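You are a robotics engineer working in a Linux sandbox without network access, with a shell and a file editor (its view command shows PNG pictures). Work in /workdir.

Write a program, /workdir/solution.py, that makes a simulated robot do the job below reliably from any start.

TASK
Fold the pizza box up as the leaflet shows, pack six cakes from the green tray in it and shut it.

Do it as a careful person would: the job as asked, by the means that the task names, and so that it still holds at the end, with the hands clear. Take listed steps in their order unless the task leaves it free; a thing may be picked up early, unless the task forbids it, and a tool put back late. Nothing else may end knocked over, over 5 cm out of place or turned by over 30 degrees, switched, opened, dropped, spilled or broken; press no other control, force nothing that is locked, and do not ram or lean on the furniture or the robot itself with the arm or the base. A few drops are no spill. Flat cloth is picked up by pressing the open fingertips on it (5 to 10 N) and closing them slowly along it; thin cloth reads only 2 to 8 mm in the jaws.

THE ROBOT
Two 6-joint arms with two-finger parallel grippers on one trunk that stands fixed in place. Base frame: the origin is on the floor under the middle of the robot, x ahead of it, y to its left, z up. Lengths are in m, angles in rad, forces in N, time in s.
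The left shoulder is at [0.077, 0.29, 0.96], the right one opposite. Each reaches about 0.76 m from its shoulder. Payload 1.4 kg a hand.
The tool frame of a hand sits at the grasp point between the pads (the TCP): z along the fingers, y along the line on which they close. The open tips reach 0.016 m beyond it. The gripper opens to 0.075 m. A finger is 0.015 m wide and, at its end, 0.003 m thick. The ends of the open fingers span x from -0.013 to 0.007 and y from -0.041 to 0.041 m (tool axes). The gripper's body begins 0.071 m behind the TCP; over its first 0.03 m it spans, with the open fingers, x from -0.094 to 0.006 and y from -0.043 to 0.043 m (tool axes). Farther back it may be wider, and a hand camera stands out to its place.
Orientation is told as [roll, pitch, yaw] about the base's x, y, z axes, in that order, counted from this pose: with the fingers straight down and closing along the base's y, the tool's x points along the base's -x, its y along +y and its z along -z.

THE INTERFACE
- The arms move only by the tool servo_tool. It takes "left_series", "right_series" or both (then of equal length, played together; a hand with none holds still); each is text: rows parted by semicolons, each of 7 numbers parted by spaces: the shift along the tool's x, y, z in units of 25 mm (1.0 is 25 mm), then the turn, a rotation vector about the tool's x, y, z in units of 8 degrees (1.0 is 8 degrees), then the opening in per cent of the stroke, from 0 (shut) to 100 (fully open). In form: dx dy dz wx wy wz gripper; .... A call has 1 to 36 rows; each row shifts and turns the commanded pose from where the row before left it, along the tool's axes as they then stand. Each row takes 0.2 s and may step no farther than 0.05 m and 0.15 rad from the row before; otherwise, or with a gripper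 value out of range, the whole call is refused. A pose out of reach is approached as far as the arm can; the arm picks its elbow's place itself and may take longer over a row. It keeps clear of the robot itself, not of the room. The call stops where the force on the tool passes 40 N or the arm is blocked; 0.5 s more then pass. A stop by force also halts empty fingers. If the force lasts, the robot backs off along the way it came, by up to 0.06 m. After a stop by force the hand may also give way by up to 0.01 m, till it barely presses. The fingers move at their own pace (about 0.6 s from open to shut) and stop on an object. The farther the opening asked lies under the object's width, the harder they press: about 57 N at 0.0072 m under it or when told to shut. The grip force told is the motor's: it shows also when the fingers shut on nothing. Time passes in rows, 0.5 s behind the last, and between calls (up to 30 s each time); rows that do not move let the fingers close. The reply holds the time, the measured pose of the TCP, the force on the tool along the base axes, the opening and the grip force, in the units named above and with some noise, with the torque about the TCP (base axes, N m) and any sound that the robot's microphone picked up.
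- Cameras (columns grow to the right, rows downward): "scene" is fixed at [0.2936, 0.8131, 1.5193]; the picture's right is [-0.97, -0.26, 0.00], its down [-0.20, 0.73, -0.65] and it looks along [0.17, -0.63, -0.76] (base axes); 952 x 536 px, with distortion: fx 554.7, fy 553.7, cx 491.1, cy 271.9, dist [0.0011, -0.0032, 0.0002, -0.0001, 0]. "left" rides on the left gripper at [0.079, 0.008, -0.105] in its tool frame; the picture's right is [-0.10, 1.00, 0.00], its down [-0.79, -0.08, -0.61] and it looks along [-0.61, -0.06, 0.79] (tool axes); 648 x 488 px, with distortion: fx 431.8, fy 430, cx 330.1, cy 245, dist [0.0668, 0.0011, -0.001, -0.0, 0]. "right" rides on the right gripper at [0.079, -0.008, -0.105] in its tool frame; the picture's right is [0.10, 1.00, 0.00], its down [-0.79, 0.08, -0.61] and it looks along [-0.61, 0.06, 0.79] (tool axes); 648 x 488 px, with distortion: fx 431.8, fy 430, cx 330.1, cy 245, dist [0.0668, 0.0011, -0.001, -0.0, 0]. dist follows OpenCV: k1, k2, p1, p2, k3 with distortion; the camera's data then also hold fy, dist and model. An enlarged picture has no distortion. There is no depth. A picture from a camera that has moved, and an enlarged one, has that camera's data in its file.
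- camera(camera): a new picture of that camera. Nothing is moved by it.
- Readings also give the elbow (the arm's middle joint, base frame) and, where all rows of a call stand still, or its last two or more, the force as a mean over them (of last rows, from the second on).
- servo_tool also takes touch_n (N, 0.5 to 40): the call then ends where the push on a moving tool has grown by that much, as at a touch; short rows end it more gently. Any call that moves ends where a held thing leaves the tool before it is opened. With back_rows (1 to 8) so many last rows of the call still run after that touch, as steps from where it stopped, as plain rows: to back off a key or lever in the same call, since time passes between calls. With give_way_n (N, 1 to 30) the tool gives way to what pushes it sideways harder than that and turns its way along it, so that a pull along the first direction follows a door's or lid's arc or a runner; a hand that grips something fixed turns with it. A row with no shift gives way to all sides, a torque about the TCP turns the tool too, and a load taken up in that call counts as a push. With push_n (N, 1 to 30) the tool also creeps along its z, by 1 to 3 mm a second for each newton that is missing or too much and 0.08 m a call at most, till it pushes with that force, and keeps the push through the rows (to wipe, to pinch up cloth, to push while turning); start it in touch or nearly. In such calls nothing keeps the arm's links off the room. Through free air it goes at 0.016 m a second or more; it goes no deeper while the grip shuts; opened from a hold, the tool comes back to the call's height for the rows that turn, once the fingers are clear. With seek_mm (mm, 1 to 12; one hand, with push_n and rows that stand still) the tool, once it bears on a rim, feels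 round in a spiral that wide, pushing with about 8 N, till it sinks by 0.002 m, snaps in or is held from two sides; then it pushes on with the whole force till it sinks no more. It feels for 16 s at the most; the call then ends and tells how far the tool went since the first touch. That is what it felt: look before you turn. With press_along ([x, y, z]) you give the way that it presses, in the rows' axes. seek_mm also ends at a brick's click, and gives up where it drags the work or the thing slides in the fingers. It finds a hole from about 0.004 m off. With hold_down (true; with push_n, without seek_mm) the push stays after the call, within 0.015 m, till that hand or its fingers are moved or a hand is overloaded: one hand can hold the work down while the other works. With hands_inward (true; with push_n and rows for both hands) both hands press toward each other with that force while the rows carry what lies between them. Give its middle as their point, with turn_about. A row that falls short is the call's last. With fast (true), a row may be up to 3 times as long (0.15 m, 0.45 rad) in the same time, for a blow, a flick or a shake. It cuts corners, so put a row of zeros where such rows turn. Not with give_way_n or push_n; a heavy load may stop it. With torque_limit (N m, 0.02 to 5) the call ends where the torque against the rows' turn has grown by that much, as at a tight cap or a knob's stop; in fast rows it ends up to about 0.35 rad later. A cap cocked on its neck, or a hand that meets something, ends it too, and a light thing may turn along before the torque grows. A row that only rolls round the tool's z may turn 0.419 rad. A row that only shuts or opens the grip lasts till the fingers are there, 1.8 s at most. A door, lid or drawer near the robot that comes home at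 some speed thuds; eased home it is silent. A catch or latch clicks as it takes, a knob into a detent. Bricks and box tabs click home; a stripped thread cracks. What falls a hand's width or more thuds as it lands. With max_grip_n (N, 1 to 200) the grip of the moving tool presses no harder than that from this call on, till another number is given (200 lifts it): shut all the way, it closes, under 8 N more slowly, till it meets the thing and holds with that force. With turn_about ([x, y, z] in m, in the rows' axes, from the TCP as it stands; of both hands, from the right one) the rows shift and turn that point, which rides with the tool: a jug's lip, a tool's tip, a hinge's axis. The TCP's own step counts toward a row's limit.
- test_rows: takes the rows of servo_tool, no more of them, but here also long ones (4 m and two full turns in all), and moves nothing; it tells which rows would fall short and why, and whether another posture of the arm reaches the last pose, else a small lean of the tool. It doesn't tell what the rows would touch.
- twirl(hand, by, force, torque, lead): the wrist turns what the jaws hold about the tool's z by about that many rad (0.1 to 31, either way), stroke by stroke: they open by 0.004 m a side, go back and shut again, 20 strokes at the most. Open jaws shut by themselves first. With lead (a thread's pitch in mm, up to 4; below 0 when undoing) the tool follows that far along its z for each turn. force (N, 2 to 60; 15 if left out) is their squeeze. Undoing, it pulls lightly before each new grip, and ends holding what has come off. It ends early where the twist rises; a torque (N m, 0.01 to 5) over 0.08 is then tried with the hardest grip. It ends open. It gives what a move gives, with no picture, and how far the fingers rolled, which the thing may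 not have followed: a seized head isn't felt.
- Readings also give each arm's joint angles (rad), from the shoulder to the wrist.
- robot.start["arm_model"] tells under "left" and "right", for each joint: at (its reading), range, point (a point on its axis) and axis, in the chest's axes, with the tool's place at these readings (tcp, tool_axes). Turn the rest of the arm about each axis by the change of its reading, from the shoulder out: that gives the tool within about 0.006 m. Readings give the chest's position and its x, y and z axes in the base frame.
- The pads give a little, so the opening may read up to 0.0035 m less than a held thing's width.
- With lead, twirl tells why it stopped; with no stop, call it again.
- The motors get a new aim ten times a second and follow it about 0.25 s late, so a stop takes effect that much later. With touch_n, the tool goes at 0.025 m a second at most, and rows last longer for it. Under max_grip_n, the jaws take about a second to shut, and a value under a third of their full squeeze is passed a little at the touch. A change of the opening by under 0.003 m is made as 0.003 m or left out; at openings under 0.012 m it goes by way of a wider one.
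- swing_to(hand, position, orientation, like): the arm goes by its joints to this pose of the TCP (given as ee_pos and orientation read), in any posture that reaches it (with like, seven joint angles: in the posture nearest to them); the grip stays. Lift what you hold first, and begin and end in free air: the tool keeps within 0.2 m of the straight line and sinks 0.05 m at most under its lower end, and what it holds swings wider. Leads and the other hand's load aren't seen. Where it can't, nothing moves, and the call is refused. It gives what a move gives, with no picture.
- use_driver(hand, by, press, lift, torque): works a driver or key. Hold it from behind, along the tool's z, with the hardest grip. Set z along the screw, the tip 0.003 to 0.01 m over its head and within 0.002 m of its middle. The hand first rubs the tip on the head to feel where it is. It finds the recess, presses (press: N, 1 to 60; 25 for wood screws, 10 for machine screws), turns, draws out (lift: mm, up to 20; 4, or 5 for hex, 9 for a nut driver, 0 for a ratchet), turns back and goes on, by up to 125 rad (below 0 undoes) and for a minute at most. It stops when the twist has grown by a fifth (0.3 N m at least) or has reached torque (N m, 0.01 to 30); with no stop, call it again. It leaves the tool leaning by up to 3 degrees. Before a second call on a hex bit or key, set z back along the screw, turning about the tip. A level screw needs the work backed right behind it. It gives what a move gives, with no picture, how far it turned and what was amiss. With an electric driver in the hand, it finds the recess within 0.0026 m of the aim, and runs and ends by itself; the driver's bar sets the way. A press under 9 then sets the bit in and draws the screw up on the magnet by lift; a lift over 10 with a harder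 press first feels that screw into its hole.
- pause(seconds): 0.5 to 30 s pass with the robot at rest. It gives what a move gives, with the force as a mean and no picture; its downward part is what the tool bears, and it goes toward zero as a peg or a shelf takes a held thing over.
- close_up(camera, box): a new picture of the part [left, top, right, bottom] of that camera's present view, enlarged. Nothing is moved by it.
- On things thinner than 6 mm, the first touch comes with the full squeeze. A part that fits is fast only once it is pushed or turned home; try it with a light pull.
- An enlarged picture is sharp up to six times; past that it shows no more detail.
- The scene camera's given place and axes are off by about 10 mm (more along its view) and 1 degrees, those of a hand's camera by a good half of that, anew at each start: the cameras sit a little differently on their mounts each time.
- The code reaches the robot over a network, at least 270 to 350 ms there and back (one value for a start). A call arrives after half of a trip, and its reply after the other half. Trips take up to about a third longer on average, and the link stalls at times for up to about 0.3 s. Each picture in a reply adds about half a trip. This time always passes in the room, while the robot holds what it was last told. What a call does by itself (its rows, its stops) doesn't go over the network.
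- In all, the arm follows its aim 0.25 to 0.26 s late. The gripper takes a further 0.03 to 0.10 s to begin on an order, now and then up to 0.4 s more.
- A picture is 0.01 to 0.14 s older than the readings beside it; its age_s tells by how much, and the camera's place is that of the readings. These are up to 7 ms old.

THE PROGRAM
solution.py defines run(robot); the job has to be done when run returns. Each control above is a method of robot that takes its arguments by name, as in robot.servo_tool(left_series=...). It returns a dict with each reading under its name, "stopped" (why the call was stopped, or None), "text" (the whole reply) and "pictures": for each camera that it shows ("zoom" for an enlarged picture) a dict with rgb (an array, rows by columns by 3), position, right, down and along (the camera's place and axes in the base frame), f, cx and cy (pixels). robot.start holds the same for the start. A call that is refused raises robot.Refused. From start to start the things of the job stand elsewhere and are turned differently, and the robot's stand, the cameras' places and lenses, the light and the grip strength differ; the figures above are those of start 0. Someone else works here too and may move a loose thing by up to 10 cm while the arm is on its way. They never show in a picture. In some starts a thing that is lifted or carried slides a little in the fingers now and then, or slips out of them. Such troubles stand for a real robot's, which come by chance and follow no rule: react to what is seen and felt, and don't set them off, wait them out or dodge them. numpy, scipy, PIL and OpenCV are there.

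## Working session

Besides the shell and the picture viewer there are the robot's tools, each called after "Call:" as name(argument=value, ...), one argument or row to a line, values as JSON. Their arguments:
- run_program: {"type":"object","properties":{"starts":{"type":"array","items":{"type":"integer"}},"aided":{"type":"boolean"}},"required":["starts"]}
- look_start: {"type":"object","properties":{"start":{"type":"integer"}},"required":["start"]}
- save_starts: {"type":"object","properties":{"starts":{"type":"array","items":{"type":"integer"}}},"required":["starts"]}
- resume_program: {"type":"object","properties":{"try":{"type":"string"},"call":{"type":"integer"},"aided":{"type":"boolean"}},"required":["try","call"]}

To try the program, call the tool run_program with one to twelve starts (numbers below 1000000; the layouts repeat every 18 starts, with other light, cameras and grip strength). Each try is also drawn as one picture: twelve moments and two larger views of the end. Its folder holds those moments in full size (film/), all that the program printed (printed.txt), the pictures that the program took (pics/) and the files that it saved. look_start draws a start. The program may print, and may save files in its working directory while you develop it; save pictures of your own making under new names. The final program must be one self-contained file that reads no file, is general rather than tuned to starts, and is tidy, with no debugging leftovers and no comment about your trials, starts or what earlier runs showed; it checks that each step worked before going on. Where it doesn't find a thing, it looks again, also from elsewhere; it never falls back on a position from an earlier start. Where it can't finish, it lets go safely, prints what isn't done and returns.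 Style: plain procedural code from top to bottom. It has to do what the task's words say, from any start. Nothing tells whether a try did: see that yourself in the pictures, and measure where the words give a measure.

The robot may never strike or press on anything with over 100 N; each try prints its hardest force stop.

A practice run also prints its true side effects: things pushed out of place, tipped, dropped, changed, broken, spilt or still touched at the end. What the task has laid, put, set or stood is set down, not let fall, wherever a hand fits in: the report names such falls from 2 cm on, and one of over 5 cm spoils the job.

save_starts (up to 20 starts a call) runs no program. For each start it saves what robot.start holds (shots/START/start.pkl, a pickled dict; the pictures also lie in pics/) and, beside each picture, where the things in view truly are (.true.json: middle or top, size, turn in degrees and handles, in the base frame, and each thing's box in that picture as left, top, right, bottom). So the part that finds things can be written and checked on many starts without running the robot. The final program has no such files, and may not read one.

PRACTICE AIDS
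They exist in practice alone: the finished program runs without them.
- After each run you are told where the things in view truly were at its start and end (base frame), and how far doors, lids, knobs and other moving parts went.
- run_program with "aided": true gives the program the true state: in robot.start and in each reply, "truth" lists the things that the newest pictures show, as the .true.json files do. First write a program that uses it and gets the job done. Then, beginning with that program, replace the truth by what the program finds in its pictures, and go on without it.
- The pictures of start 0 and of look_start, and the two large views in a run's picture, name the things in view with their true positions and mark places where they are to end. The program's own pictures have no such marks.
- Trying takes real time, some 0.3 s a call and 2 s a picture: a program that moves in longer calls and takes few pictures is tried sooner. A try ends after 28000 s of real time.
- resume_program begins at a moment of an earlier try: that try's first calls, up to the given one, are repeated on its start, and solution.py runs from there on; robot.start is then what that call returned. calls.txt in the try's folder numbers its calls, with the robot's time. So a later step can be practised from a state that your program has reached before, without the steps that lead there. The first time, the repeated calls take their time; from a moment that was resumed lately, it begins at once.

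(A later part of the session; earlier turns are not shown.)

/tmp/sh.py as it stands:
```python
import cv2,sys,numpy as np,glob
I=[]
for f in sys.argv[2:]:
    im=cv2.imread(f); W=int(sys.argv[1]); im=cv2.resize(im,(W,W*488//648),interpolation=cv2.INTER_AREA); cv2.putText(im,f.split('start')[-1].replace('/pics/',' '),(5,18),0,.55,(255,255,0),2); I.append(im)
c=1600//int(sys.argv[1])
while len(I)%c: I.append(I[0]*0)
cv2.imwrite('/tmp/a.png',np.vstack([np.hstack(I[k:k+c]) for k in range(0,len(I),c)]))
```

Call:
run_program(
  starts=[144,145,146,148,149,151,152,153,155,156,159,161],
  aided=false,
)

```text
start 144: the program ran to its end; ended at 1845 s after 611 calls; force stops 0; side effects: none; picture: runs/093_start144/film.png
truly, at the start (base frame, m): pizza box middle [0.414, 0.237, 0.741], turned -29.0 degrees; cake middle [0.389, -0.087, 0.758], turned 24.0 degrees; pizza box inside top [0.415, 0.238, 0.743], turned -29.0 degrees; cake middle [0.421, -0.158, 0.758], turned 24.0 degrees; cake middle [0.526, -0.196, 0.758], turned 24.0 degrees; cake middle [0.462, -0.054, 0.758], turned 24.0 degrees; cake middle [0.494, -0.125, 0.758], turned 24.0 degrees; cake middle [0.453, -0.229, 0.758], turned 24.0 degrees; pizza box wall top middle [0.347, 0.118, 0.741], turned to -0.0 degrees (shut 90.0, open 0.0); pizza box inner wall middle [0.334, 0.093, 0.741], turned to -0.0 degrees (shut 90.0, open 0.0); pizza box front wall middle [0.361, 0.143, 0.741], turned to -0.0 degrees (shut 90.0, open 0.0); pizza box left front ear middle [0.25, 0.205, 0.741], turned to -0.0 degrees (shut 90.0, open 0.0); pizza box right front ear middle [0.472, 0.081, 0.741], turned to -0.0 degrees (shut 90.0, open 0.0); pizza box left side middle [0.303, 0.299, 0.741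], turned to 0.0 degrees (shut 90.0, open 0.0); pizza box right side middle [0.525, 0.175, 0.741], turned to 0.0 degrees (shut 90.0, open 0.0); pizza box back wall middle [0.466, 0.331, 0.741], turned to -0.0 degrees (shut 90.0, open 0.0)
truly, at the end (base frame, m): pizza box left back ear middle [0.345, 0.192, 0.767], turned to 89.5 degrees (shut 90.0, open 0.0); green tray middle [0.457, -0.142, 0.747], turned 24.0 degrees; pizza box back wall middle [0.416, 0.204, 0.767], turned to 87.7 degrees (shut 90.0, open 0.0); pizza box left lid wing middle [0.33, 0.116, 0.77], turned to 91.8 degrees (shut 90.0, open 0.0)
truly, parts that move: pizza box wall top turns from 90 (shut) to 0 (open) degrees: -0 at the start, -0.3 to 98.2 on the way, 91.6 at the end; pizza box inner wall turns from 90 (shut) to 0 (open) degrees: -0 at the start, -0.2 to 110.1 on the way, 87.6 at the end; pizza box front wall turns from 90 (shut) to 0 (open) degrees: -0 at the start, -4.8 to 90.6 on the way, 89.5 at the end; pizza box left front ear turns from 90 (shut) to 0 (open) degrees: -0 at the start, -73.8 to 140.2 on the way, 89.6 at the end; pizza box right front ear turns from 90 (shut) to 0 (open) degrees: -0 at the start, -34.2 to 139 on the way, 89.6 at the end; pizza box left side turns from 90 (shut) to 0 (open) degrees: 0 at the start, 0 to 159.4 on the way, 90.6 at the end; pizza box right side turns from 90 (shut) to 0 (open) degrees: 0 at the start, 0 to 148.2 on the way, 89.7 at the end; pizza box back wall turns from 90 (shut) to 0 (open) degrees: -0 at the start, -1.8 to 90.5 on the way, 87.7 at the end
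The box is folded, packed and shut.

start 145: the program ran to its end; ended at 1873 s after 633 calls; force stops 0; side effects: none; picture: runs/093_start145/film.png
truly, at the start (base frame, m): pizza box middle [0.507, 0.235, 0.741], turned 19.0 degrees; cake middle [0.546, -0.131, 0.758], turned -91.0 degrees; pizza box inside top [0.506, 0.236, 0.743], turned 19.0 degrees; cake middle [0.623, -0.212, 0.758], turned -91.0 degrees; cake middle [0.467, -0.21, 0.758], turned -91.0 degrees; cake middle [0.624, -0.132, 0.758], turned -91.0 degrees; cake middle [0.468, -0.13, 0.758], turned -91.0 degrees; cake middle [0.545, -0.211, 0.758], turned -91.0 degrees; pizza box left front ear middle [0.423, 0.091, 0.741], turned to -0.0 degrees (shut 90.0, open 0.0); pizza box left side middle [0.387, 0.192, 0.741], turned to 0.0 degrees (shut 90.0, open 0.0); pizza box left back ear middle [0.351, 0.293, 0.741], turned to 0.0 degrees (shut 90.0, open 0.0); pizza box front wall middle [0.542, 0.133, 0.741], turned to -0.0 degrees (shut 90.0, open 0.0); pizza box wall top middle [0.552, 0.106, 0.741], turned to -0.0 degrees (shut 90.0, open 0.0); pizza box inner wall middle [0.561, 0.079, 0.741], turned to -0.0 degrees (shut 90.0, open 0.0); pizza box left lid wing middle [0.326, 0.396, 0.741], turned to 0.0 degrees (shut 90.0, open 0.0); pizza box back wall middle [0.471, 0.336, 0.741], turned to -0.0 degrees (shut 90.0, open 0.0)
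truly, at the end (base frame, m): pizza box back wall middle [0.413, 0.198, 0.767], turned to 87.6 degrees (shut 90.0, open 0.0); green tray middle [0.545, -0.171, 0.747], turned -91.0 degrees; pizza box left lid wing middle [0.318, 0.117, 0.771], turned to 91.6 degrees (shut 90.0, open 0.0)
truly, parts that move: pizza box left front ear turns from 90 (shut) to 0 (open) degrees: -0 at the start, -75.7 to 139.4 on the way, 89.6 at the end; pizza box left side turns from 90 (shut) to 0 (open) degrees: 0 at the start, 0 to 160 on the way, 91 at the end; pizza box left back ear turns from 90 (shut) to 0 (open) degrees: 0 at the start, -75.7 to 154.6 on the way, 89.5 at the end; pizza box front wall turns from 90 (shut) to 0 (open) degrees: -0 at the start, -5.4 to 90.6 on the way, 89.5 at the end; pizza box wall top turns from 90 (shut) to 0 (open) degrees: -0 at the start, -0.1 to 97.5 on the way, 79.6 at the end; pizza box inner wall turns from 90 (shut) to 0 (open) degrees: -0 at the start, -0.1 to 108.9 on the way, 99.5 at the end; pizza box left lid wing turns from 90 (shut) to 0 (open) degrees: 0 at the start, -0.5 to 154.5 on the way, 91.6 at the end; pizza box back wall turns from 90 (shut) to 0 (open) degrees: -0 at the start, -1.7 to 90.6 on the way, 87.6 at the end
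A step has failed: the finger has slid up off the back wall.
The box is folded, packed and shut.

start 146: the program ran to its end; ended at 1817 s after 611 calls; force stops 0; side effects: none; picture: runs/093_start146/film.png
truly, at the start (base frame, m): pizza box middle [0.396, 0.123, 0.741], turned 17.0 degrees; cake middle [0.274, -0.218, 0.758], turned -146.0 degrees; pizza box inside top [0.395, 0.125, 0.743], turned 17.0 degrees; cake middle [0.384, -0.237, 0.758], turned -146.0 degrees; cake middle [0.34, -0.173, 0.758], turned -146.0 degrees; cake middle [0.318, -0.282, 0.758], turned -146.0 degrees; cake middle [0.428, -0.301, 0.758], turned -146.0 degrees; cake middle [0.362, -0.346, 0.758], turned -146.0 degrees; pizza box left side middle [0.274, 0.086, 0.741], turned to 0.0 degrees (shut 90.0, open 0.0); pizza box left front ear middle [0.306, -0.017, 0.741], turned to -0.0 degrees (shut 90.0, open 0.0); pizza box front wall middle [0.427, 0.021, 0.741], turned to -0.0 degrees (shut 90.0, open 0.0); pizza box left back ear middle [0.243, 0.188, 0.741], turned to 0.0 degrees (shut 90.0, open 0.0); pizza box wall top middle [0.436, -0.007, 0.741], turned to -0.0 degrees (shut 90.0, open 0.0); green tray middle [0.351, -0.259, 0.747], turned -146.0 degrees; pizza box inner wall middle [0.444, -0.034, 0.741], turned to -0.0 degrees (shut 90.0, open 0.0); pizza box back wall middle [0.364, 0.226, 0.741], turned to -0.0 degrees (shut 90.0, open 0.0)
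truly, at the end (base frame, m): green tray middle [0.351, -0.259, 0.747], turned -146.0 degrees; pizza box left back ear middle [0.338, 0.174, 0.767], turned to 89.5 degrees (shut 90.0, open 0.0); pizza box back wall middle [0.409, 0.188, 0.767], turned to 87.6 degrees (shut 90.0, open 0.0)
truly, parts that move: pizza box left side turns from 90 (shut) to 0 (open) degrees: 0 at the start, 0 to 159.9 on the way, 90.5 at the end; pizza box left front ear turns from 90 (shut) to 0 (open) degrees: -0 at the start, -75.4 to 139.4 on the way, 89.6 at the end; pizza box front wall turns from 90 (shut) to 0 (open) degrees: -0 at the start, -5.4 to 90.6 on the way, 89.5 at the end; pizza box left back ear turns from 90 (shut) to 0 (open) degrees: 0 at the start, -53 to 154.6 on the way, 89.5 at the end; pizza box wall top turns from 90 (shut) to 0 (open) degrees: -0 at the start, -0 to 98.3 on the way, 80.7 at the end; pizza box inner wall turns from 90 (shut) to 0 (open) degrees: -0 at the start, -0 to 108.9 on the way, 98.4 at the end; pizza box back wall turns from 90 (shut) to 0 (open) degrees: -0 at the start, -1.8 to 90.5 on the way, 87.6 at the end; pizza box right side turns from 90 (shut) to 0 (open) degrees: 0 at the start, 0 to 159.2 on the way, 89.6 at the end
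The box is folded, packed and shut.

start 148: the program ran to its end; ended at 1971 s after 662 calls; force stops 0; side effects: none; picture: runs/093_start148/film.png
truly, at the start (base frame, m): pizza box middle [0.489, 0.273, 0.741], turned -5.0 degrees; cake middle [0.54, -0.038, 0.758], turned -58.0 degrees; pizza box inside top [0.489, 0.274, 0.743], turned -5.0 degrees; cake middle [0.449, -0.188, 0.758], turned -58.0 degrees; cake middle [0.582, -0.107, 0.758], turned -58.0 degrees; cake middle [0.473, -0.079, 0.758], turned -58.0 degrees; cake middle [0.515, -0.147, 0.758], turned -58.0 degrees; cake middle [0.407, -0.12, 0.758], turned -58.0 degrees; green tray middle [0.494, -0.113, 0.747], turned -58.0 degrees; pizza box left front ear middle [0.352, 0.177, 0.741], turned to -0.0 degrees (shut 90.0, open 0.0); pizza box inner wall middle [0.474, 0.109, 0.741], turned to -0.0 degrees (shut 90.0, open 0.0); pizza box wall top middle [0.476, 0.137, 0.741], turned to -0.0 degrees (shut 90.0, open 0.0); pizza box left side middle [0.362, 0.284, 0.741], turned to 0.0 degrees (shut 90.0, open 0.0); pizza box front wall middle [0.479, 0.166, 0.741], turned to -0.0 degrees (shut 90.0, open 0.0); pizza box left back ear middle [0.372, 0.391, 0.741], turned to 0.0 degrees (shut 90.0, open 0.0); pizza box right front ear middle [0.605, 0.154, 0.741], turned to -0.0 degrees (shut 90.0, open 0.0)
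truly, at the end (base frame, m): pizza box left back ear middle [0.344, 0.255, 0.767], turned to 89.5 degrees (shut 90.0, open 0.0); pizza box back wall middle [0.417, 0.248, 0.767], turned to 87.6 degrees (shut 90.0, open 0.0); pizza box left lid wing middle [0.31, 0.185, 0.771], turned to 90.8 degrees (shut 90.0, open 0.0); pizza box left side middle [0.304, 0.181, 0.767], turned to 89.9 degrees (shut 90.0, open 0.0); pizza box lid middle [0.406, 0.173, 0.791], turned to 93.7 degrees (shut 90.0, open 0.0); green tray middle [0.494, -0.113, 0.747], turned -59.0 degrees
truly, parts that move: pizza box left front ear turns from 90 (shut) to 0 (open) degrees: -0 at the start, -76 to 139.7 on the way, 89.6 at the end; pizza box inner wall turns from 90 (shut) to 0 (open) degrees: -0 at the start, -0 to 109.6 on the way, 91.6 at the end; pizza box wall top turns from 90 (shut) to 0 (open) degrees: -0 at the start, -0.5 to 98.3 on the way, 87.6 at the end; pizza box left side turns from 90 (shut) to 0 (open) degrees: 0 at the start, -0.1 to 160.1 on the way, 89.9 at the end; pizza box front wall turns from 90 (shut) to 0 (open) degrees: -0 at the start, -5.2 to 90.6 on the way, 89.4 at the end; pizza box left back ear turns from 90 (shut) to 0 (open) degrees: 0 at the start, -76 to 155.9 on the way, 89.5 at the end; pizza box right front ear turns from 90 (shut) to 0 (open) degrees: -0 at the start, -71.2 to 134.5 on the way, 89.6 at the end; pizza box right side turns from 90 (shut) to 0 (open) degrees: 0 at the start, 0 to 158.6 on the way, 89.5 at the end
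A step has failed: the lid flap has landed on the front wall.
The box is folded, packed and shut.

start 149: the program ran to its end; ended at 1901 s after 639 calls; force stops 0; side effects: none; picture: runs/093_start149/film.png
truly, at the start (base frame, m): pizza box middle [0.493, 0.153, 0.741], turned 8.0 degrees; cake middle [0.525, -0.312, 0.758], turned 1.0 degrees; pizza box inside top [0.493, 0.155, 0.743], turned 8.0 degrees; cake middle [0.524, -0.234, 0.758], turned 1.0 degrees; cake middle [0.445, -0.313, 0.758], turned 1.0 degrees; cake middle [0.443, -0.157, 0.758], turned 1.0 degrees; cake middle [0.523, -0.156, 0.758], turned 1.0 degrees; cake middle [0.444, -0.235, 0.758], turned 1.0 degrees; pizza box left front ear middle [0.383, 0.029, 0.741], turned to -0.0 degrees (shut 90.0, open 0.0); pizza box left side middle [0.367, 0.135, 0.741], turned to 0.0 degrees (shut 90.0, open 0.0); pizza box left back ear middle [0.352, 0.241, 0.741], turned to 0.0 degrees (shut 90.0, open 0.0); pizza box front wall middle [0.508, 0.047, 0.741], turned to -0.0 degrees (shut 90.0, open 0.0); pizza box wall top middle [0.512, 0.018, 0.741], turned to -0.0 degrees (shut 90.0, open 0.0); pizza box inner wall middle [0.516, -0.01, 0.741], turned to -0.0 degrees (shut 90.0, open 0.0); pizza box back wall middle [0.478, 0.259, 0.741], turned to -0.0 degrees (shut 90.0, open 0.0); pizza box left lid wing middle [0.347, 0.347, 0.741], turned to 0.0 degrees (shut 90.0, open 0.0)
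truly, at the end (base frame, m): green tray middle [0.484, -0.235, 0.747], turned 1.0 degrees; pizza box back wall middle [0.402, 0.203, 0.767], turned to 87.6 degrees (shut 90.0, open 0.0)
truly, parts that move: pizza box left front ear turns from 90 (shut) to 0 (open) degrees: -0 at the start, -70.5 to 139.8 on the way, 89.6 at the end; pizza box left side turns from 90 (shut) to 0 (open) degrees: 0 at the start, -0.1 to 158.5 on the way, 90.4 at the end; pizza box left back ear turns from 90 (shut) to 0 (open) degrees: 0 at the start, -70.5 to 155.3 on the way, 89.5 at the end; pizza box front wall turns from 90 (shut) to 0 (open) degrees: -0 at the start, -6.9 to 90.6 on the way, 89.5 at the end; pizza box wall top turns from 90 (shut) to 0 (open) degrees: -0 at the start, -0.4 to 98.2 on the way, 85.7 at the end; pizza box inner wall turns from 90 (shut) to 0 (open) degrees: -0 at the start, -0.1 to 109 on the way, 93.5 at the end; pizza box back wall turns from 90 (shut) to 0 (open) degrees: -0 at the start, -1.7 to 90.5 on the way, 87.6 at the end; pizza box left lid wing turns from 90 (shut) to 0 (open) degrees: 0 at the start, -0.5 to 154.2 on the way, 91.3 at the end
A step has failed: the cake has been moved.
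A step has failed: the cake is not where it was.
The box is folded, packed and shut.

start 151: the program ran to its end; ended at 2031 s after 658 calls; force stops 0; side effects: none; picture: runs/093_start151/film.png
truly, at the start (base frame, m): pizza box middle [0.417, 0.197, 0.741], turned -2.0 degrees; cake middle [0.347, -0.119, 0.758], turned -135.0 degrees; pizza box inside top [0.417, 0.198, 0.743], turned -2.0 degrees; cake middle [0.402, -0.174, 0.758], turned -135.0 degrees; cake middle [0.514, -0.172, 0.758], turned -135.0 degrees; cake middle [0.403, -0.062, 0.758], turned -135.0 degrees; cake middle [0.458, -0.117, 0.758], turned -135.0 degrees; cake middle [0.458, -0.229, 0.758], turned -135.0 degrees; pizza box left front ear middle [0.287, 0.093, 0.741], turned to -0.0 degrees (shut 90.0, open 0.0); pizza box front wall middle [0.414, 0.089, 0.741], turned to -0.0 degrees (shut 90.0, open 0.0); pizza box left side middle [0.29, 0.2, 0.741], turned to 0.0 degrees (shut 90.0, open 0.0); pizza box wall top middle [0.413, 0.061, 0.741], turned to -0.0 degrees (shut 90.0, open 0.0); pizza box inner wall middle [0.412, 0.032, 0.741], turned to -0.0 degrees (shut 90.0, open 0.0); green tray middle [0.43, -0.146, 0.747], turned -135.0 degrees; pizza box left back ear middle [0.293, 0.307, 0.741], turned to 0.0 degrees (shut 90.0, open 0.0); pizza box right front ear middle [0.541, 0.086, 0.741], turned to -0.0 degrees (shut 90.0, open 0.0)
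truly, at the end (base frame, m): green tray middle [0.418, -0.152, 0.747], turned -130.0 degrees; pizza box left back ear middle [0.339, 0.185, 0.767], turned to 89.5 degrees (shut 90.0, open 0.0); pizza box back wall middle [0.41, 0.198, 0.767], turned to 87.7 degrees (shut 90.0, open 0.0)
truly, parts that move: pizza box left front ear turns from 90 (shut) to 0 (open) degrees: -0 at the start, -73.4 to 137.8 on the way, 89.6 at the end; pizza box front wall turns from 90 (shut) to 0 (open) degrees: -0 at the start, -5.1 to 90.6 on the way, 89.4 at the end; pizza box left side turns from 90 (shut) to 0 (open) degrees: 0 at the start, 0 to 159.3 on the way, 90.3 at the end; pizza box wall top turns from 90 (shut) to 0 (open) degrees: -0 at the start, -0.4 to 98.3 on the way, 86.7 at the end; pizza box inner wall turns from 90 (shut) to 0 (open) degrees: -0 at the start, -0 to 109.5 on the way, 92.5 at the end; pizza box left back ear turns from 90 (shut) to 0 (open) degrees: 0 at the start, -41.5 to 155.8 on the way, 89.5 at the end; pizza box right front ear turns from 90 (shut) to 0 (open) degrees: -0 at the start, -72.6 to 139.4 on the way, 89.6 at the end; pizza box back wall turns from 90 (shut) to 0 (open) degrees: -0 at the start, -2 to 90.5 on the way, 87.7 at the end
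A step has failed: the cake is not where it was.
The box is folded, packed and shut.

start 152: the program ran to its end; ended at 1886 s after 637 calls; force stops 0; side effects: none; picture: runs/093_start152/film.png
truly, at the start (base frame, m): pizza box middle [0.434, 0.252, 0.741], turned 27.0 degrees; cake middle [0.398, -0.003, 0.758], turned 121.0 degrees; pizza box inside top [0.434, 0.253, 0.743], turned 27.0 degrees; cake middle [0.264, -0.083, 0.758], turned 121.0 degrees; cake middle [0.372, -0.112, 0.758], turned 121.0 degrees; cake middle [0.439, -0.072, 0.758], turned 121.0 degrees; cake middle [0.331, -0.043, 0.758], turned 121.0 degrees; cake middle [0.305, -0.152, 0.758], turned 121.0 degrees; green tray middle [0.351, -0.077, 0.747], turned 121.0 degrees; pizza box left side middle [0.321, 0.195, 0.741], turned to 0.0 degrees (shut 90.0, open 0.0); pizza box left front ear middle [0.369, 0.099, 0.741], turned to -0.0 degrees (shut 90.0, open 0.0); pizza box left back ear middle [0.273, 0.291, 0.741], turned to 0.0 degrees (shut 90.0, open 0.0); pizza box front wall middle [0.482, 0.156, 0.741], turned to -0.0 degrees (shut 90.0, open 0.0); pizza box wall top middle [0.495, 0.13, 0.741], turned to -0.0 degrees (shut 90.0, open 0.0); pizza box inner wall middle [0.508, 0.105, 0.741], turned to -0.0 degrees (shut 90.0, open 0.0); pizza box back wall middle [0.386, 0.348, 0.741], turned to -0.0 degrees (shut 90.0, open 0.0)
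truly, at the end (base frame, m): pizza box back wall middle [0.415, 0.254, 0.767], turned to 87.6 degrees (shut 90.0, open 0.0); pizza box left lid wing middle [0.323, 0.171, 0.771], turned to 92.0 degrees (shut 90.0, open 0.0); green tray middle [0.345, -0.08, 0.747], turned 123.0 degrees; pizza box left side middle [0.318, 0.167, 0.767], turned to 90.8 degrees (shut 90.0, open 0.0); pizza box lid middle [0.419, 0.179, 0.79], turned to 93.9 degrees (shut 90.0, open 0.0)
truly, parts that move: pizza box left side turns from 90 (shut) to 0 (open) degrees: 0 at the start, 0 to 159.4 on the way, 90.8 at the end; pizza box left front ear turns from 90 (shut) to 0 (open) degrees: -0 at the start, -70.1 to 139.3 on the way, 89.6 at the end; pizza box left back ear turns from 90 (shut) to 0 (open) degrees: 0 at the start, -42 to 156.1 on the way, 89.5 at the end; pizza box front wall turns from 90 (shut) to 0 (open) degrees: -0 at the start, -6 to 90.5 on the way, 89.5 at the end; pizza box wall top turns from 90 (shut) to 0 (open) degrees: -0 at the start, -1 to 98.5 on the way, 82.3 at the end; pizza box inner wall turns from 90 (shut) to 0 (open) degrees: -0 at the start, -0.7 to 109.7 on the way, 96.8 at the end; pizza box back wall turns from 90 (shut) to 0 (open) degrees: -0 at the start, -1.7 to 90.5 on the way, 87.6 at the end; pizza box right side turns from 90 (shut) to 0 (open) degrees: 0 at the start, 0 to 159.6 on the way, 89.5 at the end
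The box is folded, packed and shut.

start 153: the program ran to its end; ended at 1948 s after 650 calls; force stops 0; side effects: none; picture: runs/093_start153/film.png
truly, at the start (base frame, m): pizza box middle [0.457, 0.042, 0.741], turned -20.0 degrees; cake middle [0.406, -0.223, 0.758], turned -116.0 degrees; pizza box inside top [0.458, 0.044, 0.743], turned -20.0 degrees; cake middle [0.547, -0.29, 0.758], turned -116.0 degrees; cake middle [0.442, -0.329, 0.758], turned -116.0 degrees; cake middle [0.513, -0.363, 0.758], turned -116.0 degrees; cake middle [0.477, -0.257, 0.758], turned -116.0 degrees; cake middle [0.372, -0.295, 0.758], turned -116.0 degrees; pizza box left front ear middle [0.3, -0.014, 0.741], turned to -0.0 degrees (shut 90.0, open 0.0); pizza box left side middle [0.338, 0.086, 0.741], turned to 0.0 degrees (shut 90.0, open 0.0); pizza box front wall middle [0.42, -0.059, 0.741], turned to -0.0 degrees (shut 90.0, open 0.0); green tray middle [0.459, -0.293, 0.747], turned -116.0 degrees; pizza box left back ear middle [0.375, 0.186, 0.741], turned to 0.0 degrees (shut 90.0, open 0.0); pizza box wall top middle [0.409, -0.086, 0.741], turned to -0.0 degrees (shut 90.0, open 0.0); pizza box inner wall middle [0.4, -0.112, 0.741], turned to -0.0 degrees (shut 90.0, open 0.0); pizza box back wall middle [0.494, 0.143, 0.741], turned to -0.0 degrees (shut 90.0, open 0.0)
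truly, at the end (base frame, m): green tray middle [0.459, -0.293, 0.747], turned -116.0 degrees; pizza box back wall middle [0.405, 0.2, 0.767], turned to 87.6 degrees (shut 90.0, open 0.0)
truly, parts that move: pizza box left front ear turns from 90 (shut) to 0 (open) degrees: -0 at the start, -75.3 to 138.3 on the way, 89.6 at the end; pizza box left side turns from 90 (shut) to 0 (open) degrees: 0 at the start, 0 to 159.9 on the way, 89.5 at the end; pizza box front wall turns from 90 (shut) to 0 (open) degrees: -0 at the start, -4.5 to 90.6 on the way, 89.4 at the end; pizza box left back ear turns from 90 (shut) to 0 (open) degrees: 0 at the start, -42.8 to 156.6 on the way, 89.4 at the end; pizza box wall top turns from 90 (shut) to 0 (open) degrees: -0 at the start, -0.3 to 98.3 on the way, 87.8 at the end; pizza box inner wall turns from 90 (shut) to 0 (open) degrees: -0 at the start, -0 to 109.2 on the way, 91.4 at the end; pizza box back wall turns from 90 (shut) to 0 (open) degrees: -0 at the start, -1.8 to 90.5 on the way, 87.6 at the end; pizza box right side turns from 90 (shut) to 0 (open) degrees: 0 at the start, 0 to 154.9 on the way, 89.4 at the end
A step has failed: a finger has landed on the near back ear.
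A step has failed: stopped in row 3 (right hand): the held thing left the tool; the commanded pose is now the measured one.
The box is folded, packed and shut.

start 155: the program ran to its end; ended at 1925 s after 632 calls; force stops 0; side effects: none; picture: runs/093_start155/film.png
truly, at the start (base frame, m): pizza box middle [0.358, 0.257, 0.741], turned -18.0 degrees; cake middle [0.365, -0.071, 0.758], turned -70.0 degrees; pizza box inside top [0.359, 0.259, 0.743], turned -18.0 degrees; cake middle [0.318, -0.173, 0.758], turned -70.0 degrees; cake middle [0.291, -0.098, 0.758], turned -70.0 degrees; cake middle [0.438, -0.045, 0.758], turned -70.0 degrees; cake middle [0.465, -0.12, 0.758], turned -70.0 degrees; cake middle [0.392, -0.146, 0.758], turned -70.0 degrees; green tray middle [0.378, -0.109, 0.747], turned -70.0 degrees; pizza box inner wall middle [0.306, 0.101, 0.741], turned to -0.0 degrees (shut 90.0, open 0.0); pizza box wall top middle [0.315, 0.128, 0.741], turned to -0.0 degrees (shut 90.0, open 0.0); pizza box front wall middle [0.324, 0.156, 0.741], turned to -0.0 degrees (shut 90.0, open 0.0); pizza box left front ear middle [0.204, 0.196, 0.741], turned to -0.0 degrees (shut 90.0, open 0.0); pizza box right front ear middle [0.445, 0.115, 0.741], turned to -0.0 degrees (shut 90.0, open 0.0); pizza box left side middle [0.238, 0.298, 0.741], turned to 0.0 degrees (shut 90.0, open 0.0); pizza box right side middle [0.479, 0.217, 0.741], turned to 0.0 degrees (shut 90.0, open 0.0)
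truly, at the end (base frame, m): pizza box left back ear middle [0.338, 0.196, 0.767], turned to 89.5 degrees (shut 90.0, open 0.0); green tray middle [0.378, -0.109, 0.747], turned -70.0 degrees; pizza box back wall middle [0.409, 0.212, 0.767], turned to 87.6 degrees (shut 90.0, open 0.0); pizza box left lid wing middle [0.327, 0.119, 0.77], turned to 91.8 degrees (shut 90.0, open 0.0)
truly, parts that move: pizza box inner wall turns from 90 (shut) to 0 (open) degrees: -0 at the start, -0.1 to 110.4 on the way, 97.1 at the end; pizza box wall top turns from 90 (shut) to 0 (open) degrees: -0 at the start, -0.2 to 97.9 on the way, 82 at the end; pizza box front wall turns from 90 (shut) to 0 (open) degrees: -0 at the start, -5.4 to 90.6 on the way, 89.5 at the end; pizza box left front ear turns from 90 (shut) to 0 (open) degrees: -0 at the start, -74.7 to 139 on the way, 89.6 at the end; pizza box right front ear turns from 90 (shut) to 0 (open) degrees: -0 at the start, -24 to 136.9 on the way, 89.6 at the end; pizza box left side turns from 90 (shut) to 0 (open) degrees: 0 at the start, 0 to 159.7 on the way, 90.5 at the end; pizza box right side turns from 90 (shut) to 0 (open) degrees: 0 at the start, 0 to 151.6 on the way, 89.6 at the end; pizza box back wall turns from 90 (shut) to 0 (open) degrees: -0 at the start, -1.7 to 90.5 on the way, 87.6 at the end
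A step has failed: the cake has been moved.
A step has failed: the cake is not where it was.
The box is folded, packed and shut.

start 156: the program ran to its end; ended at 1778 s after 597 calls; force stops 0; side effects: none; picture: runs/093_start156/film.png
truly, at the start (base frame, m): pizza box middle [0.39, 0.241, 0.741], turned -6.0 degrees; cake middle [0.362, -0.163, 0.758], turned 41.0 degrees; pizza box inside top [0.391, 0.242, 0.743], turned -6.0 degrees; cake middle [0.423, -0.11, 0.758], turned 41.0 degrees; cake middle [0.525, -0.228, 0.758], turned 41.0 degrees; cake middle [0.464, -0.281, 0.758], turned 41.0 degrees; cake middle [0.474, -0.169, 0.758], turned 41.0 degrees; cake middle [0.413, -0.222, 0.758], turned 41.0 degrees; pizza box left front ear middle [0.252, 0.148, 0.741], turned to -0.0 degrees (shut 90.0, open 0.0); pizza box inner wall middle [0.372, 0.077, 0.741], turned to -0.0 degrees (shut 90.0, open 0.0); pizza box wall top middle [0.375, 0.105, 0.741], turned to -0.0 degrees (shut 90.0, open 0.0); pizza box front wall middle [0.378, 0.134, 0.741], turned to -0.0 degrees (shut 90.0, open 0.0); pizza box left side middle [0.264, 0.255, 0.741], turned to 0.0 degrees (shut 90.0, open 0.0); pizza box right front ear middle [0.504, 0.12, 0.741], turned to -0.0 degrees (shut 90.0, open 0.0); pizza box right side middle [0.517, 0.227, 0.741], turned to 0.0 degrees (shut 90.0, open 0.0); pizza box left back ear middle [0.276, 0.361, 0.741], turned to 0.0 degrees (shut 90.0, open 0.0)
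truly, at the end (base frame, m): green tray middle [0.444, -0.195, 0.747], turned 41.0 degrees; pizza box back wall middle [0.405, 0.189, 0.767], turned to 87.5 degrees (shut 90.0, open 0.0)
truly, parts that move: pizza box left front ear turns from 90 (shut) to 0 (open) degrees: -0 at the start, -75.8 to 138.8 on the way, 89.6 at the end; pizza box inner wall turns from 90 (shut) to 0 (open) degrees: -0 at the start, -0.1 to 109.5 on the way, 96.7 at the end; pizza box wall top turns from 90 (shut) to 0 (open) degrees: -0 at the start, -0.3 to 97.7 on the way, 82.5 at the end; pizza box front wall turns from 90 (shut) to 0 (open) degrees: -0 at the start, -5 to 90.6 on the way, 89.5 at the end; pizza box left side turns from 90 (shut) to 0 (open) degrees: 0 at the start, 0 to 160 on the way, 90.4 at the end; pizza box right front ear turns from 90 (shut) to 0 (open) degrees: -0 at the start, -57 to 135.5 on the way, 89.6 at the end; pizza box right side turns from 90 (shut) to 0 (open) degrees: 0 at the start, 0 to 154.3 on the way, 89.3 at the end; pizza box left back ear turns from 90 (shut) to 0 (open) degrees: 0 at the start, -51.4 to 154.4 on the way, 89.5 at the end
The box is folded, packed and shut.

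start 159: the program ran to its end; ended at 2050 s after 752 calls; force stops 0; side effects: rice cake2 broken; rice cake2 was dropped, not set down; cake was let fall 7 cm into its place; picture: runs/093_start159/film.png
truly, at the start (base frame, m): pizza box middle [0.48, 0.308, 0.741], turned 8.0 degrees; cake middle [0.551, -0.14, 0.758], turned -9.0 degrees; pizza box inside top [0.48, 0.31, 0.743], turned 8.0 degrees; cake middle [0.563, -0.063, 0.758], turned -9.0 degrees; cake middle [0.472, -0.128, 0.758], turned -9.0 degrees; cake middle [0.576, 0.014, 0.758], turned -9.0 degrees; cake middle [0.497, 0.026, 0.758], turned -9.0 degrees; cake middle [0.485, -0.051, 0.758], turned -9.0 degrees; pizza box left front ear middle [0.37, 0.183, 0.741], turned to -0.0 degrees (shut 90.0, open 0.0); pizza box left side middle [0.354, 0.289, 0.741], turned to 0.0 degrees (shut 90.0, open 0.0); pizza box wall top middle [0.5, 0.173, 0.741], turned to -0.0 degrees (shut 90.0, open 0.0); pizza box front wall middle [0.496, 0.202, 0.741], turned to -0.0 degrees (shut 90.0, open 0.0); pizza box inner wall middle [0.504, 0.145, 0.741], turned to -0.0 degrees (shut 90.0, open 0.0); pizza box left back ear middle [0.339, 0.395, 0.741], turned to 0.0 degrees (shut 90.0, open 0.0); green tray middle [0.524, -0.057, 0.747], turned -9.0 degrees; pizza box back wall middle [0.464, 0.414, 0.741], turned to -0.0 degrees (shut 90.0, open 0.0)
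truly, at the end (base frame, m): pizza box middle [0.395, 0.191, 0.741], turned 2.0 degrees; cake middle [0.451, 0.227, 0.757], turned 24.0 degrees; pizza box inside top [0.395, 0.193, 0.743], turned 2.0 degrees; cake middle [0.405, 0.228, 0.757], turned -12.0 degrees; cake middle [0.341, 0.223, 0.757], turned 29.0 degrees; cake middle [0.469, 0.175, 0.757], turned 20.0 degrees; cake middle [0.413, 0.173, 0.757], turned 41.0 degrees; cake middle [0.353, 0.163, 0.757], turned 10.0 degrees; pizza box lid flap middle [0.387, 0.391, 0.904], turned to 67.8 degrees (shut 90.0, open 0.0); pizza box left lid wing middle [0.293, 0.344, 0.836], turned to 93.1 degrees (shut 90.0, open 0.0); pizza box lid middle [0.389, 0.362, 0.823], turned to 38.2 degrees (shut 90.0, open 0.0); pizza box right lid wing middle [0.486, 0.351, 0.836], turned to 91.1 degrees (shut 90.0, open 0.0); pizza box left back ear middle [0.32, 0.265, 0.766], turned to 92.1 degrees (shut 90.0, open 0.0); pizza box back wall middle [0.391, 0.297, 0.75], turned to 19.1 degrees (shut 90.0, open 0.0); pizza box left side middle [0.294, 0.187, 0.767], turned to 91.2 degrees (shut 90.0, open 0.0); pizza box right back ear middle [0.466, 0.277, 0.768], turned to 79.2 degrees (shut 90.0, open 0.0)
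truly, parts that move: pizza box left front ear turns from 90 (shut) to 0 (open) degrees: -0 at the start, -23.6 to 140 on the way, 89.6 at the end; pizza box left side turns from 90 (shut) to 0 (open) degrees: 0 at the start, -0.1 to 144.7 on the way, 91.2 at the end; pizza box wall top turns from 90 (shut) to 0 (open) degrees: -0 at the start, -0.1 to 98.7 on the way, 83.2 at the end; pizza box front wall turns from 90 (shut) to 0 (open) degrees: -0 at the start, -6.4 to 90.7 on the way, 89.5 at the end; pizza box inner wall turns from 90 (shut) to 0 (open) degrees: -0 at the start, -0.1 to 110 on the way, 96 at the end; pizza box left back ear turns from 90 (shut) to 0 (open) degrees: 0 at the start, -23.6 to 154.9 on the way, 92.1 at the end; pizza box back wall turns from 90 (shut) to 0 (open) degrees: -0 at the start, -2.3 to 63 on the way, 19.1 at the end; pizza box right front ear turns from 90 (shut) to 0 (open) degrees: -0 at the start, -70.6 to 135.9 on the way, 89.6 at the end
A step has failed: the cake is not where it was.
A step has failed: the cake is not where it was.
A step has failed: no cake is in the fingers.
A step has failed: no cake is in the fingers.
A step has failed: no cake is in the fingers.
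A step has failed: no cake is in the fingers.
A step has failed: no cake is in the fingers.
A step has failed: no cake is in the fingers.
A step has failed: no cake is in the fingers.
A step has failed: the cake has slipped out.
A step has failed: six cakes were not found.
Stopped: six cakes were not found. Not done: pack six cakes; shut the lid

start 161: the program ran to its end; ended at 1987 s after 650 calls; force stops 0; side effects: none; picture: runs/093_start161/film.png
truly, at the start (base frame, m): pizza box middle [0.348, 0.176, 0.741], turned -9.0 degrees; cake middle [0.471, -0.21, 0.758], turned 103.0 degrees; pizza box inside top [0.348, 0.177, 0.743], turned -9.0 degrees; cake middle [0.453, -0.132, 0.758], turned 103.0 degrees; cake middle [0.318, -0.245, 0.758], turned 103.0 degrees; cake middle [0.394, -0.228, 0.758], turned 103.0 degrees; cake middle [0.301, -0.167, 0.758], turned 103.0 degrees; cake middle [0.377, -0.15, 0.758], turned 103.0 degrees; pizza box inner wall middle [0.323, 0.013, 0.741], turned to -0.0 degrees (shut 90.0, open 0.0); pizza box wall top middle [0.327, 0.041, 0.741], turned to -0.0 degrees (shut 90.0, open 0.0); pizza box front wall middle [0.332, 0.07, 0.741], turned to -0.0 degrees (shut 90.0, open 0.0); pizza box left front ear middle [0.206, 0.089, 0.741], turned to -0.0 degrees (shut 90.0, open 0.0); green tray middle [0.386, -0.189, 0.747], turned 103.0 degrees; pizza box left side middle [0.222, 0.195, 0.741], turned to 0.0 degrees (shut 90.0, open 0.0); pizza box right front ear middle [0.457, 0.05, 0.741], turned to -0.0 degrees (shut 90.0, open 0.0); pizza box right side middle [0.474, 0.156, 0.741], turned to 0.0 degrees (shut 90.0, open 0.0)
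truly, at the end (base frame, m): green tray middle [0.386, -0.189, 0.747], turned 103.0 degrees; pizza box back wall middle [0.405, 0.209, 0.767], turned to 87.5 degrees (shut 90.0, open 0.0)
truly, parts that move: pizza box inner wall turns from 90 (shut) to 0 (open) degrees: -0 at the start, -0 to 109.5 on the way, 93.3 at the end; pizza box wall top turns from 90 (shut) to 0 (open) degrees: -0 at the start, -0.8 to 98 on the way, 85.8 at the end; pizza box front wall turns from 90 (shut) to 0 (open) degrees: -0 at the start, -5.7 to 90.5 on the way, 89.4 at the end; pizza box left front ear turns from 90 (shut) to 0 (open) degrees: -0 at the start, -75 to 139.7 on the way, 89.6 at the end; pizza box left side turns from 90 (shut) to 0 (open) degrees: 0 at the start, -0.1 to 159.8 on the way, 89.6 at the end; pizza box right front ear turns from 90 (shut) to 0 (open) degrees: -0 at the start, -72.7 to 139.4 on the way, 89.6 at the end; pizza box right side turns from 90 (shut) to 0 (open) degrees: 0 at the start, 0 to 159.1 on the way, 89.3 at the end; pizza box left back ear turns from 90 (shut) to 0 (open) degrees: 0 at the start, -42.7 to 155.2 on the way, 89.4 at the end
The box is folded, packed and shut.
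```

```bash
cd /workdir; tail -215 runs/093_start159/calls.txt | awk '{d=$2-p; p=$2; if (substr($4,1,1)=="c") printf "\n%s C: ", $1; else printf "%.1f ", d}' | tr '\n' '|' | cut -c1-3500; echo; ls runs/093_start159/pics | grep png | sort -n | tail -78 | tr '\n' ' ' | sed 's/.png//g'; python3 /tmp/sh.py 266 $(ls runs/093_start159/pics/*.png | sort -V | tail -72 | head -72)
```

```text
1640.7 |539 C: 4.5 |541 C: 2.6 |543 C: 2.3 |545 C: 5.9 |547 C: 1.9 2.0 2.1 4.8 |552 C: 2.1 |554 C: 1.9 3.7 1.2 1.2 1.7 2.0 2.0 3.5 |563 C: 2.1 |565 C: 1.9 3.4 1.3 1.2 1.5 3.2 3.5 1.8 2.2 1.4 2.5 |577 C: 6.0 4.7 |580 C: 2.1 |582 C: 1.9 3.0 1.2 1.4 1.4 1.9 2.2 1.4 2.5 |592 C: 5.4 |594 C: 2.1 |596 C: 1.9 3.0 1.3 1.2 1.6 2.0 2.1 2.4 |605 C: 2.0 |607 C: 1.9 3.4 1.2 1.3 1.6 2.0 2.1 3.0 |616 C: 2.0 |618 C: 1.8 3.5 1.1 1.2 1.4 3.1 1.8 2.2 1.5 2.4 |629 C: 3.9 |631 C: 2.1 |633 C: 1.9 3.2 1.2 1.7 2.0 2.0 2.1 |641 C: 2.1 |643 C: 1.8 3.2 1.7 1.2 1.7 2.0 2.0 2.1 |652 C: 2.0 |654 C: 1.8 3.1 1.7 1.3 1.6 2.0 2.1 2.8 |663 C: 2.0 |665 C: 1.9 3.1 1.2 1.3 1.6 2.0 2.1 2.7 |674 C: 2.1 |676 C: 1.9 3.0 1.2 1.4 3.2 1.9 2.2 1.4 2.5 |686 C: 2.9 |688 C: 2.1 |690 C: 1.9 3.1 1.7 1.2 1.4 2.7 1.6 2.9 2.0 2.3 |701 C: 4.9 8.2 3.3 |705 C: 5.7 5.3 |708 C: 4.4 |710 C: 1.5 |712 C: 2.1 |714 C: 3.0 |716 C: 2.3 |718 C: 3.5 |720 C: 3.6 |722 C: 1.8 2.1 2.0 2.3 |727 C: 4.7 3.9 |730 C: 5.8 5.3 |733 C: 4.3 |735 C: 1.6 |737 C: 2.1 |739 C: 3.0 |741 C: 2.3 |743 C: 3.6 |745 C: 3.5 |747 C: 1.9 2.1 2.0 3.9 1.4 

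464_left 468_right 475_left 477_left 492_right 495_left 498_right 505_left 508_left 521_right 524_left 527_right 534_left 536_left 549_right 552_left 555_left 557_left 567_left 569_right 571_right 582_right 585_left 591_right 595_left 598_right 600_right 602_right 604_right 606_left 611_right 613_right 622_right 624_right 637_right 640_left 642_left 652_left 654_right 656_right 665_right 667_right 676_right 678_right 690_right 692_right 694_right 702_right 704_right 713_right 715_right 724_right 726_right 735_right 737_right 748_right 750_right 752_right 763_right 767_left 770_right 772_right 774_right 776_right 778_right 780_right 782_right 784_right 789_right 793_left 796_right 798_right 800_right 802_right 804_right 806_right 808_right 810_right 
```

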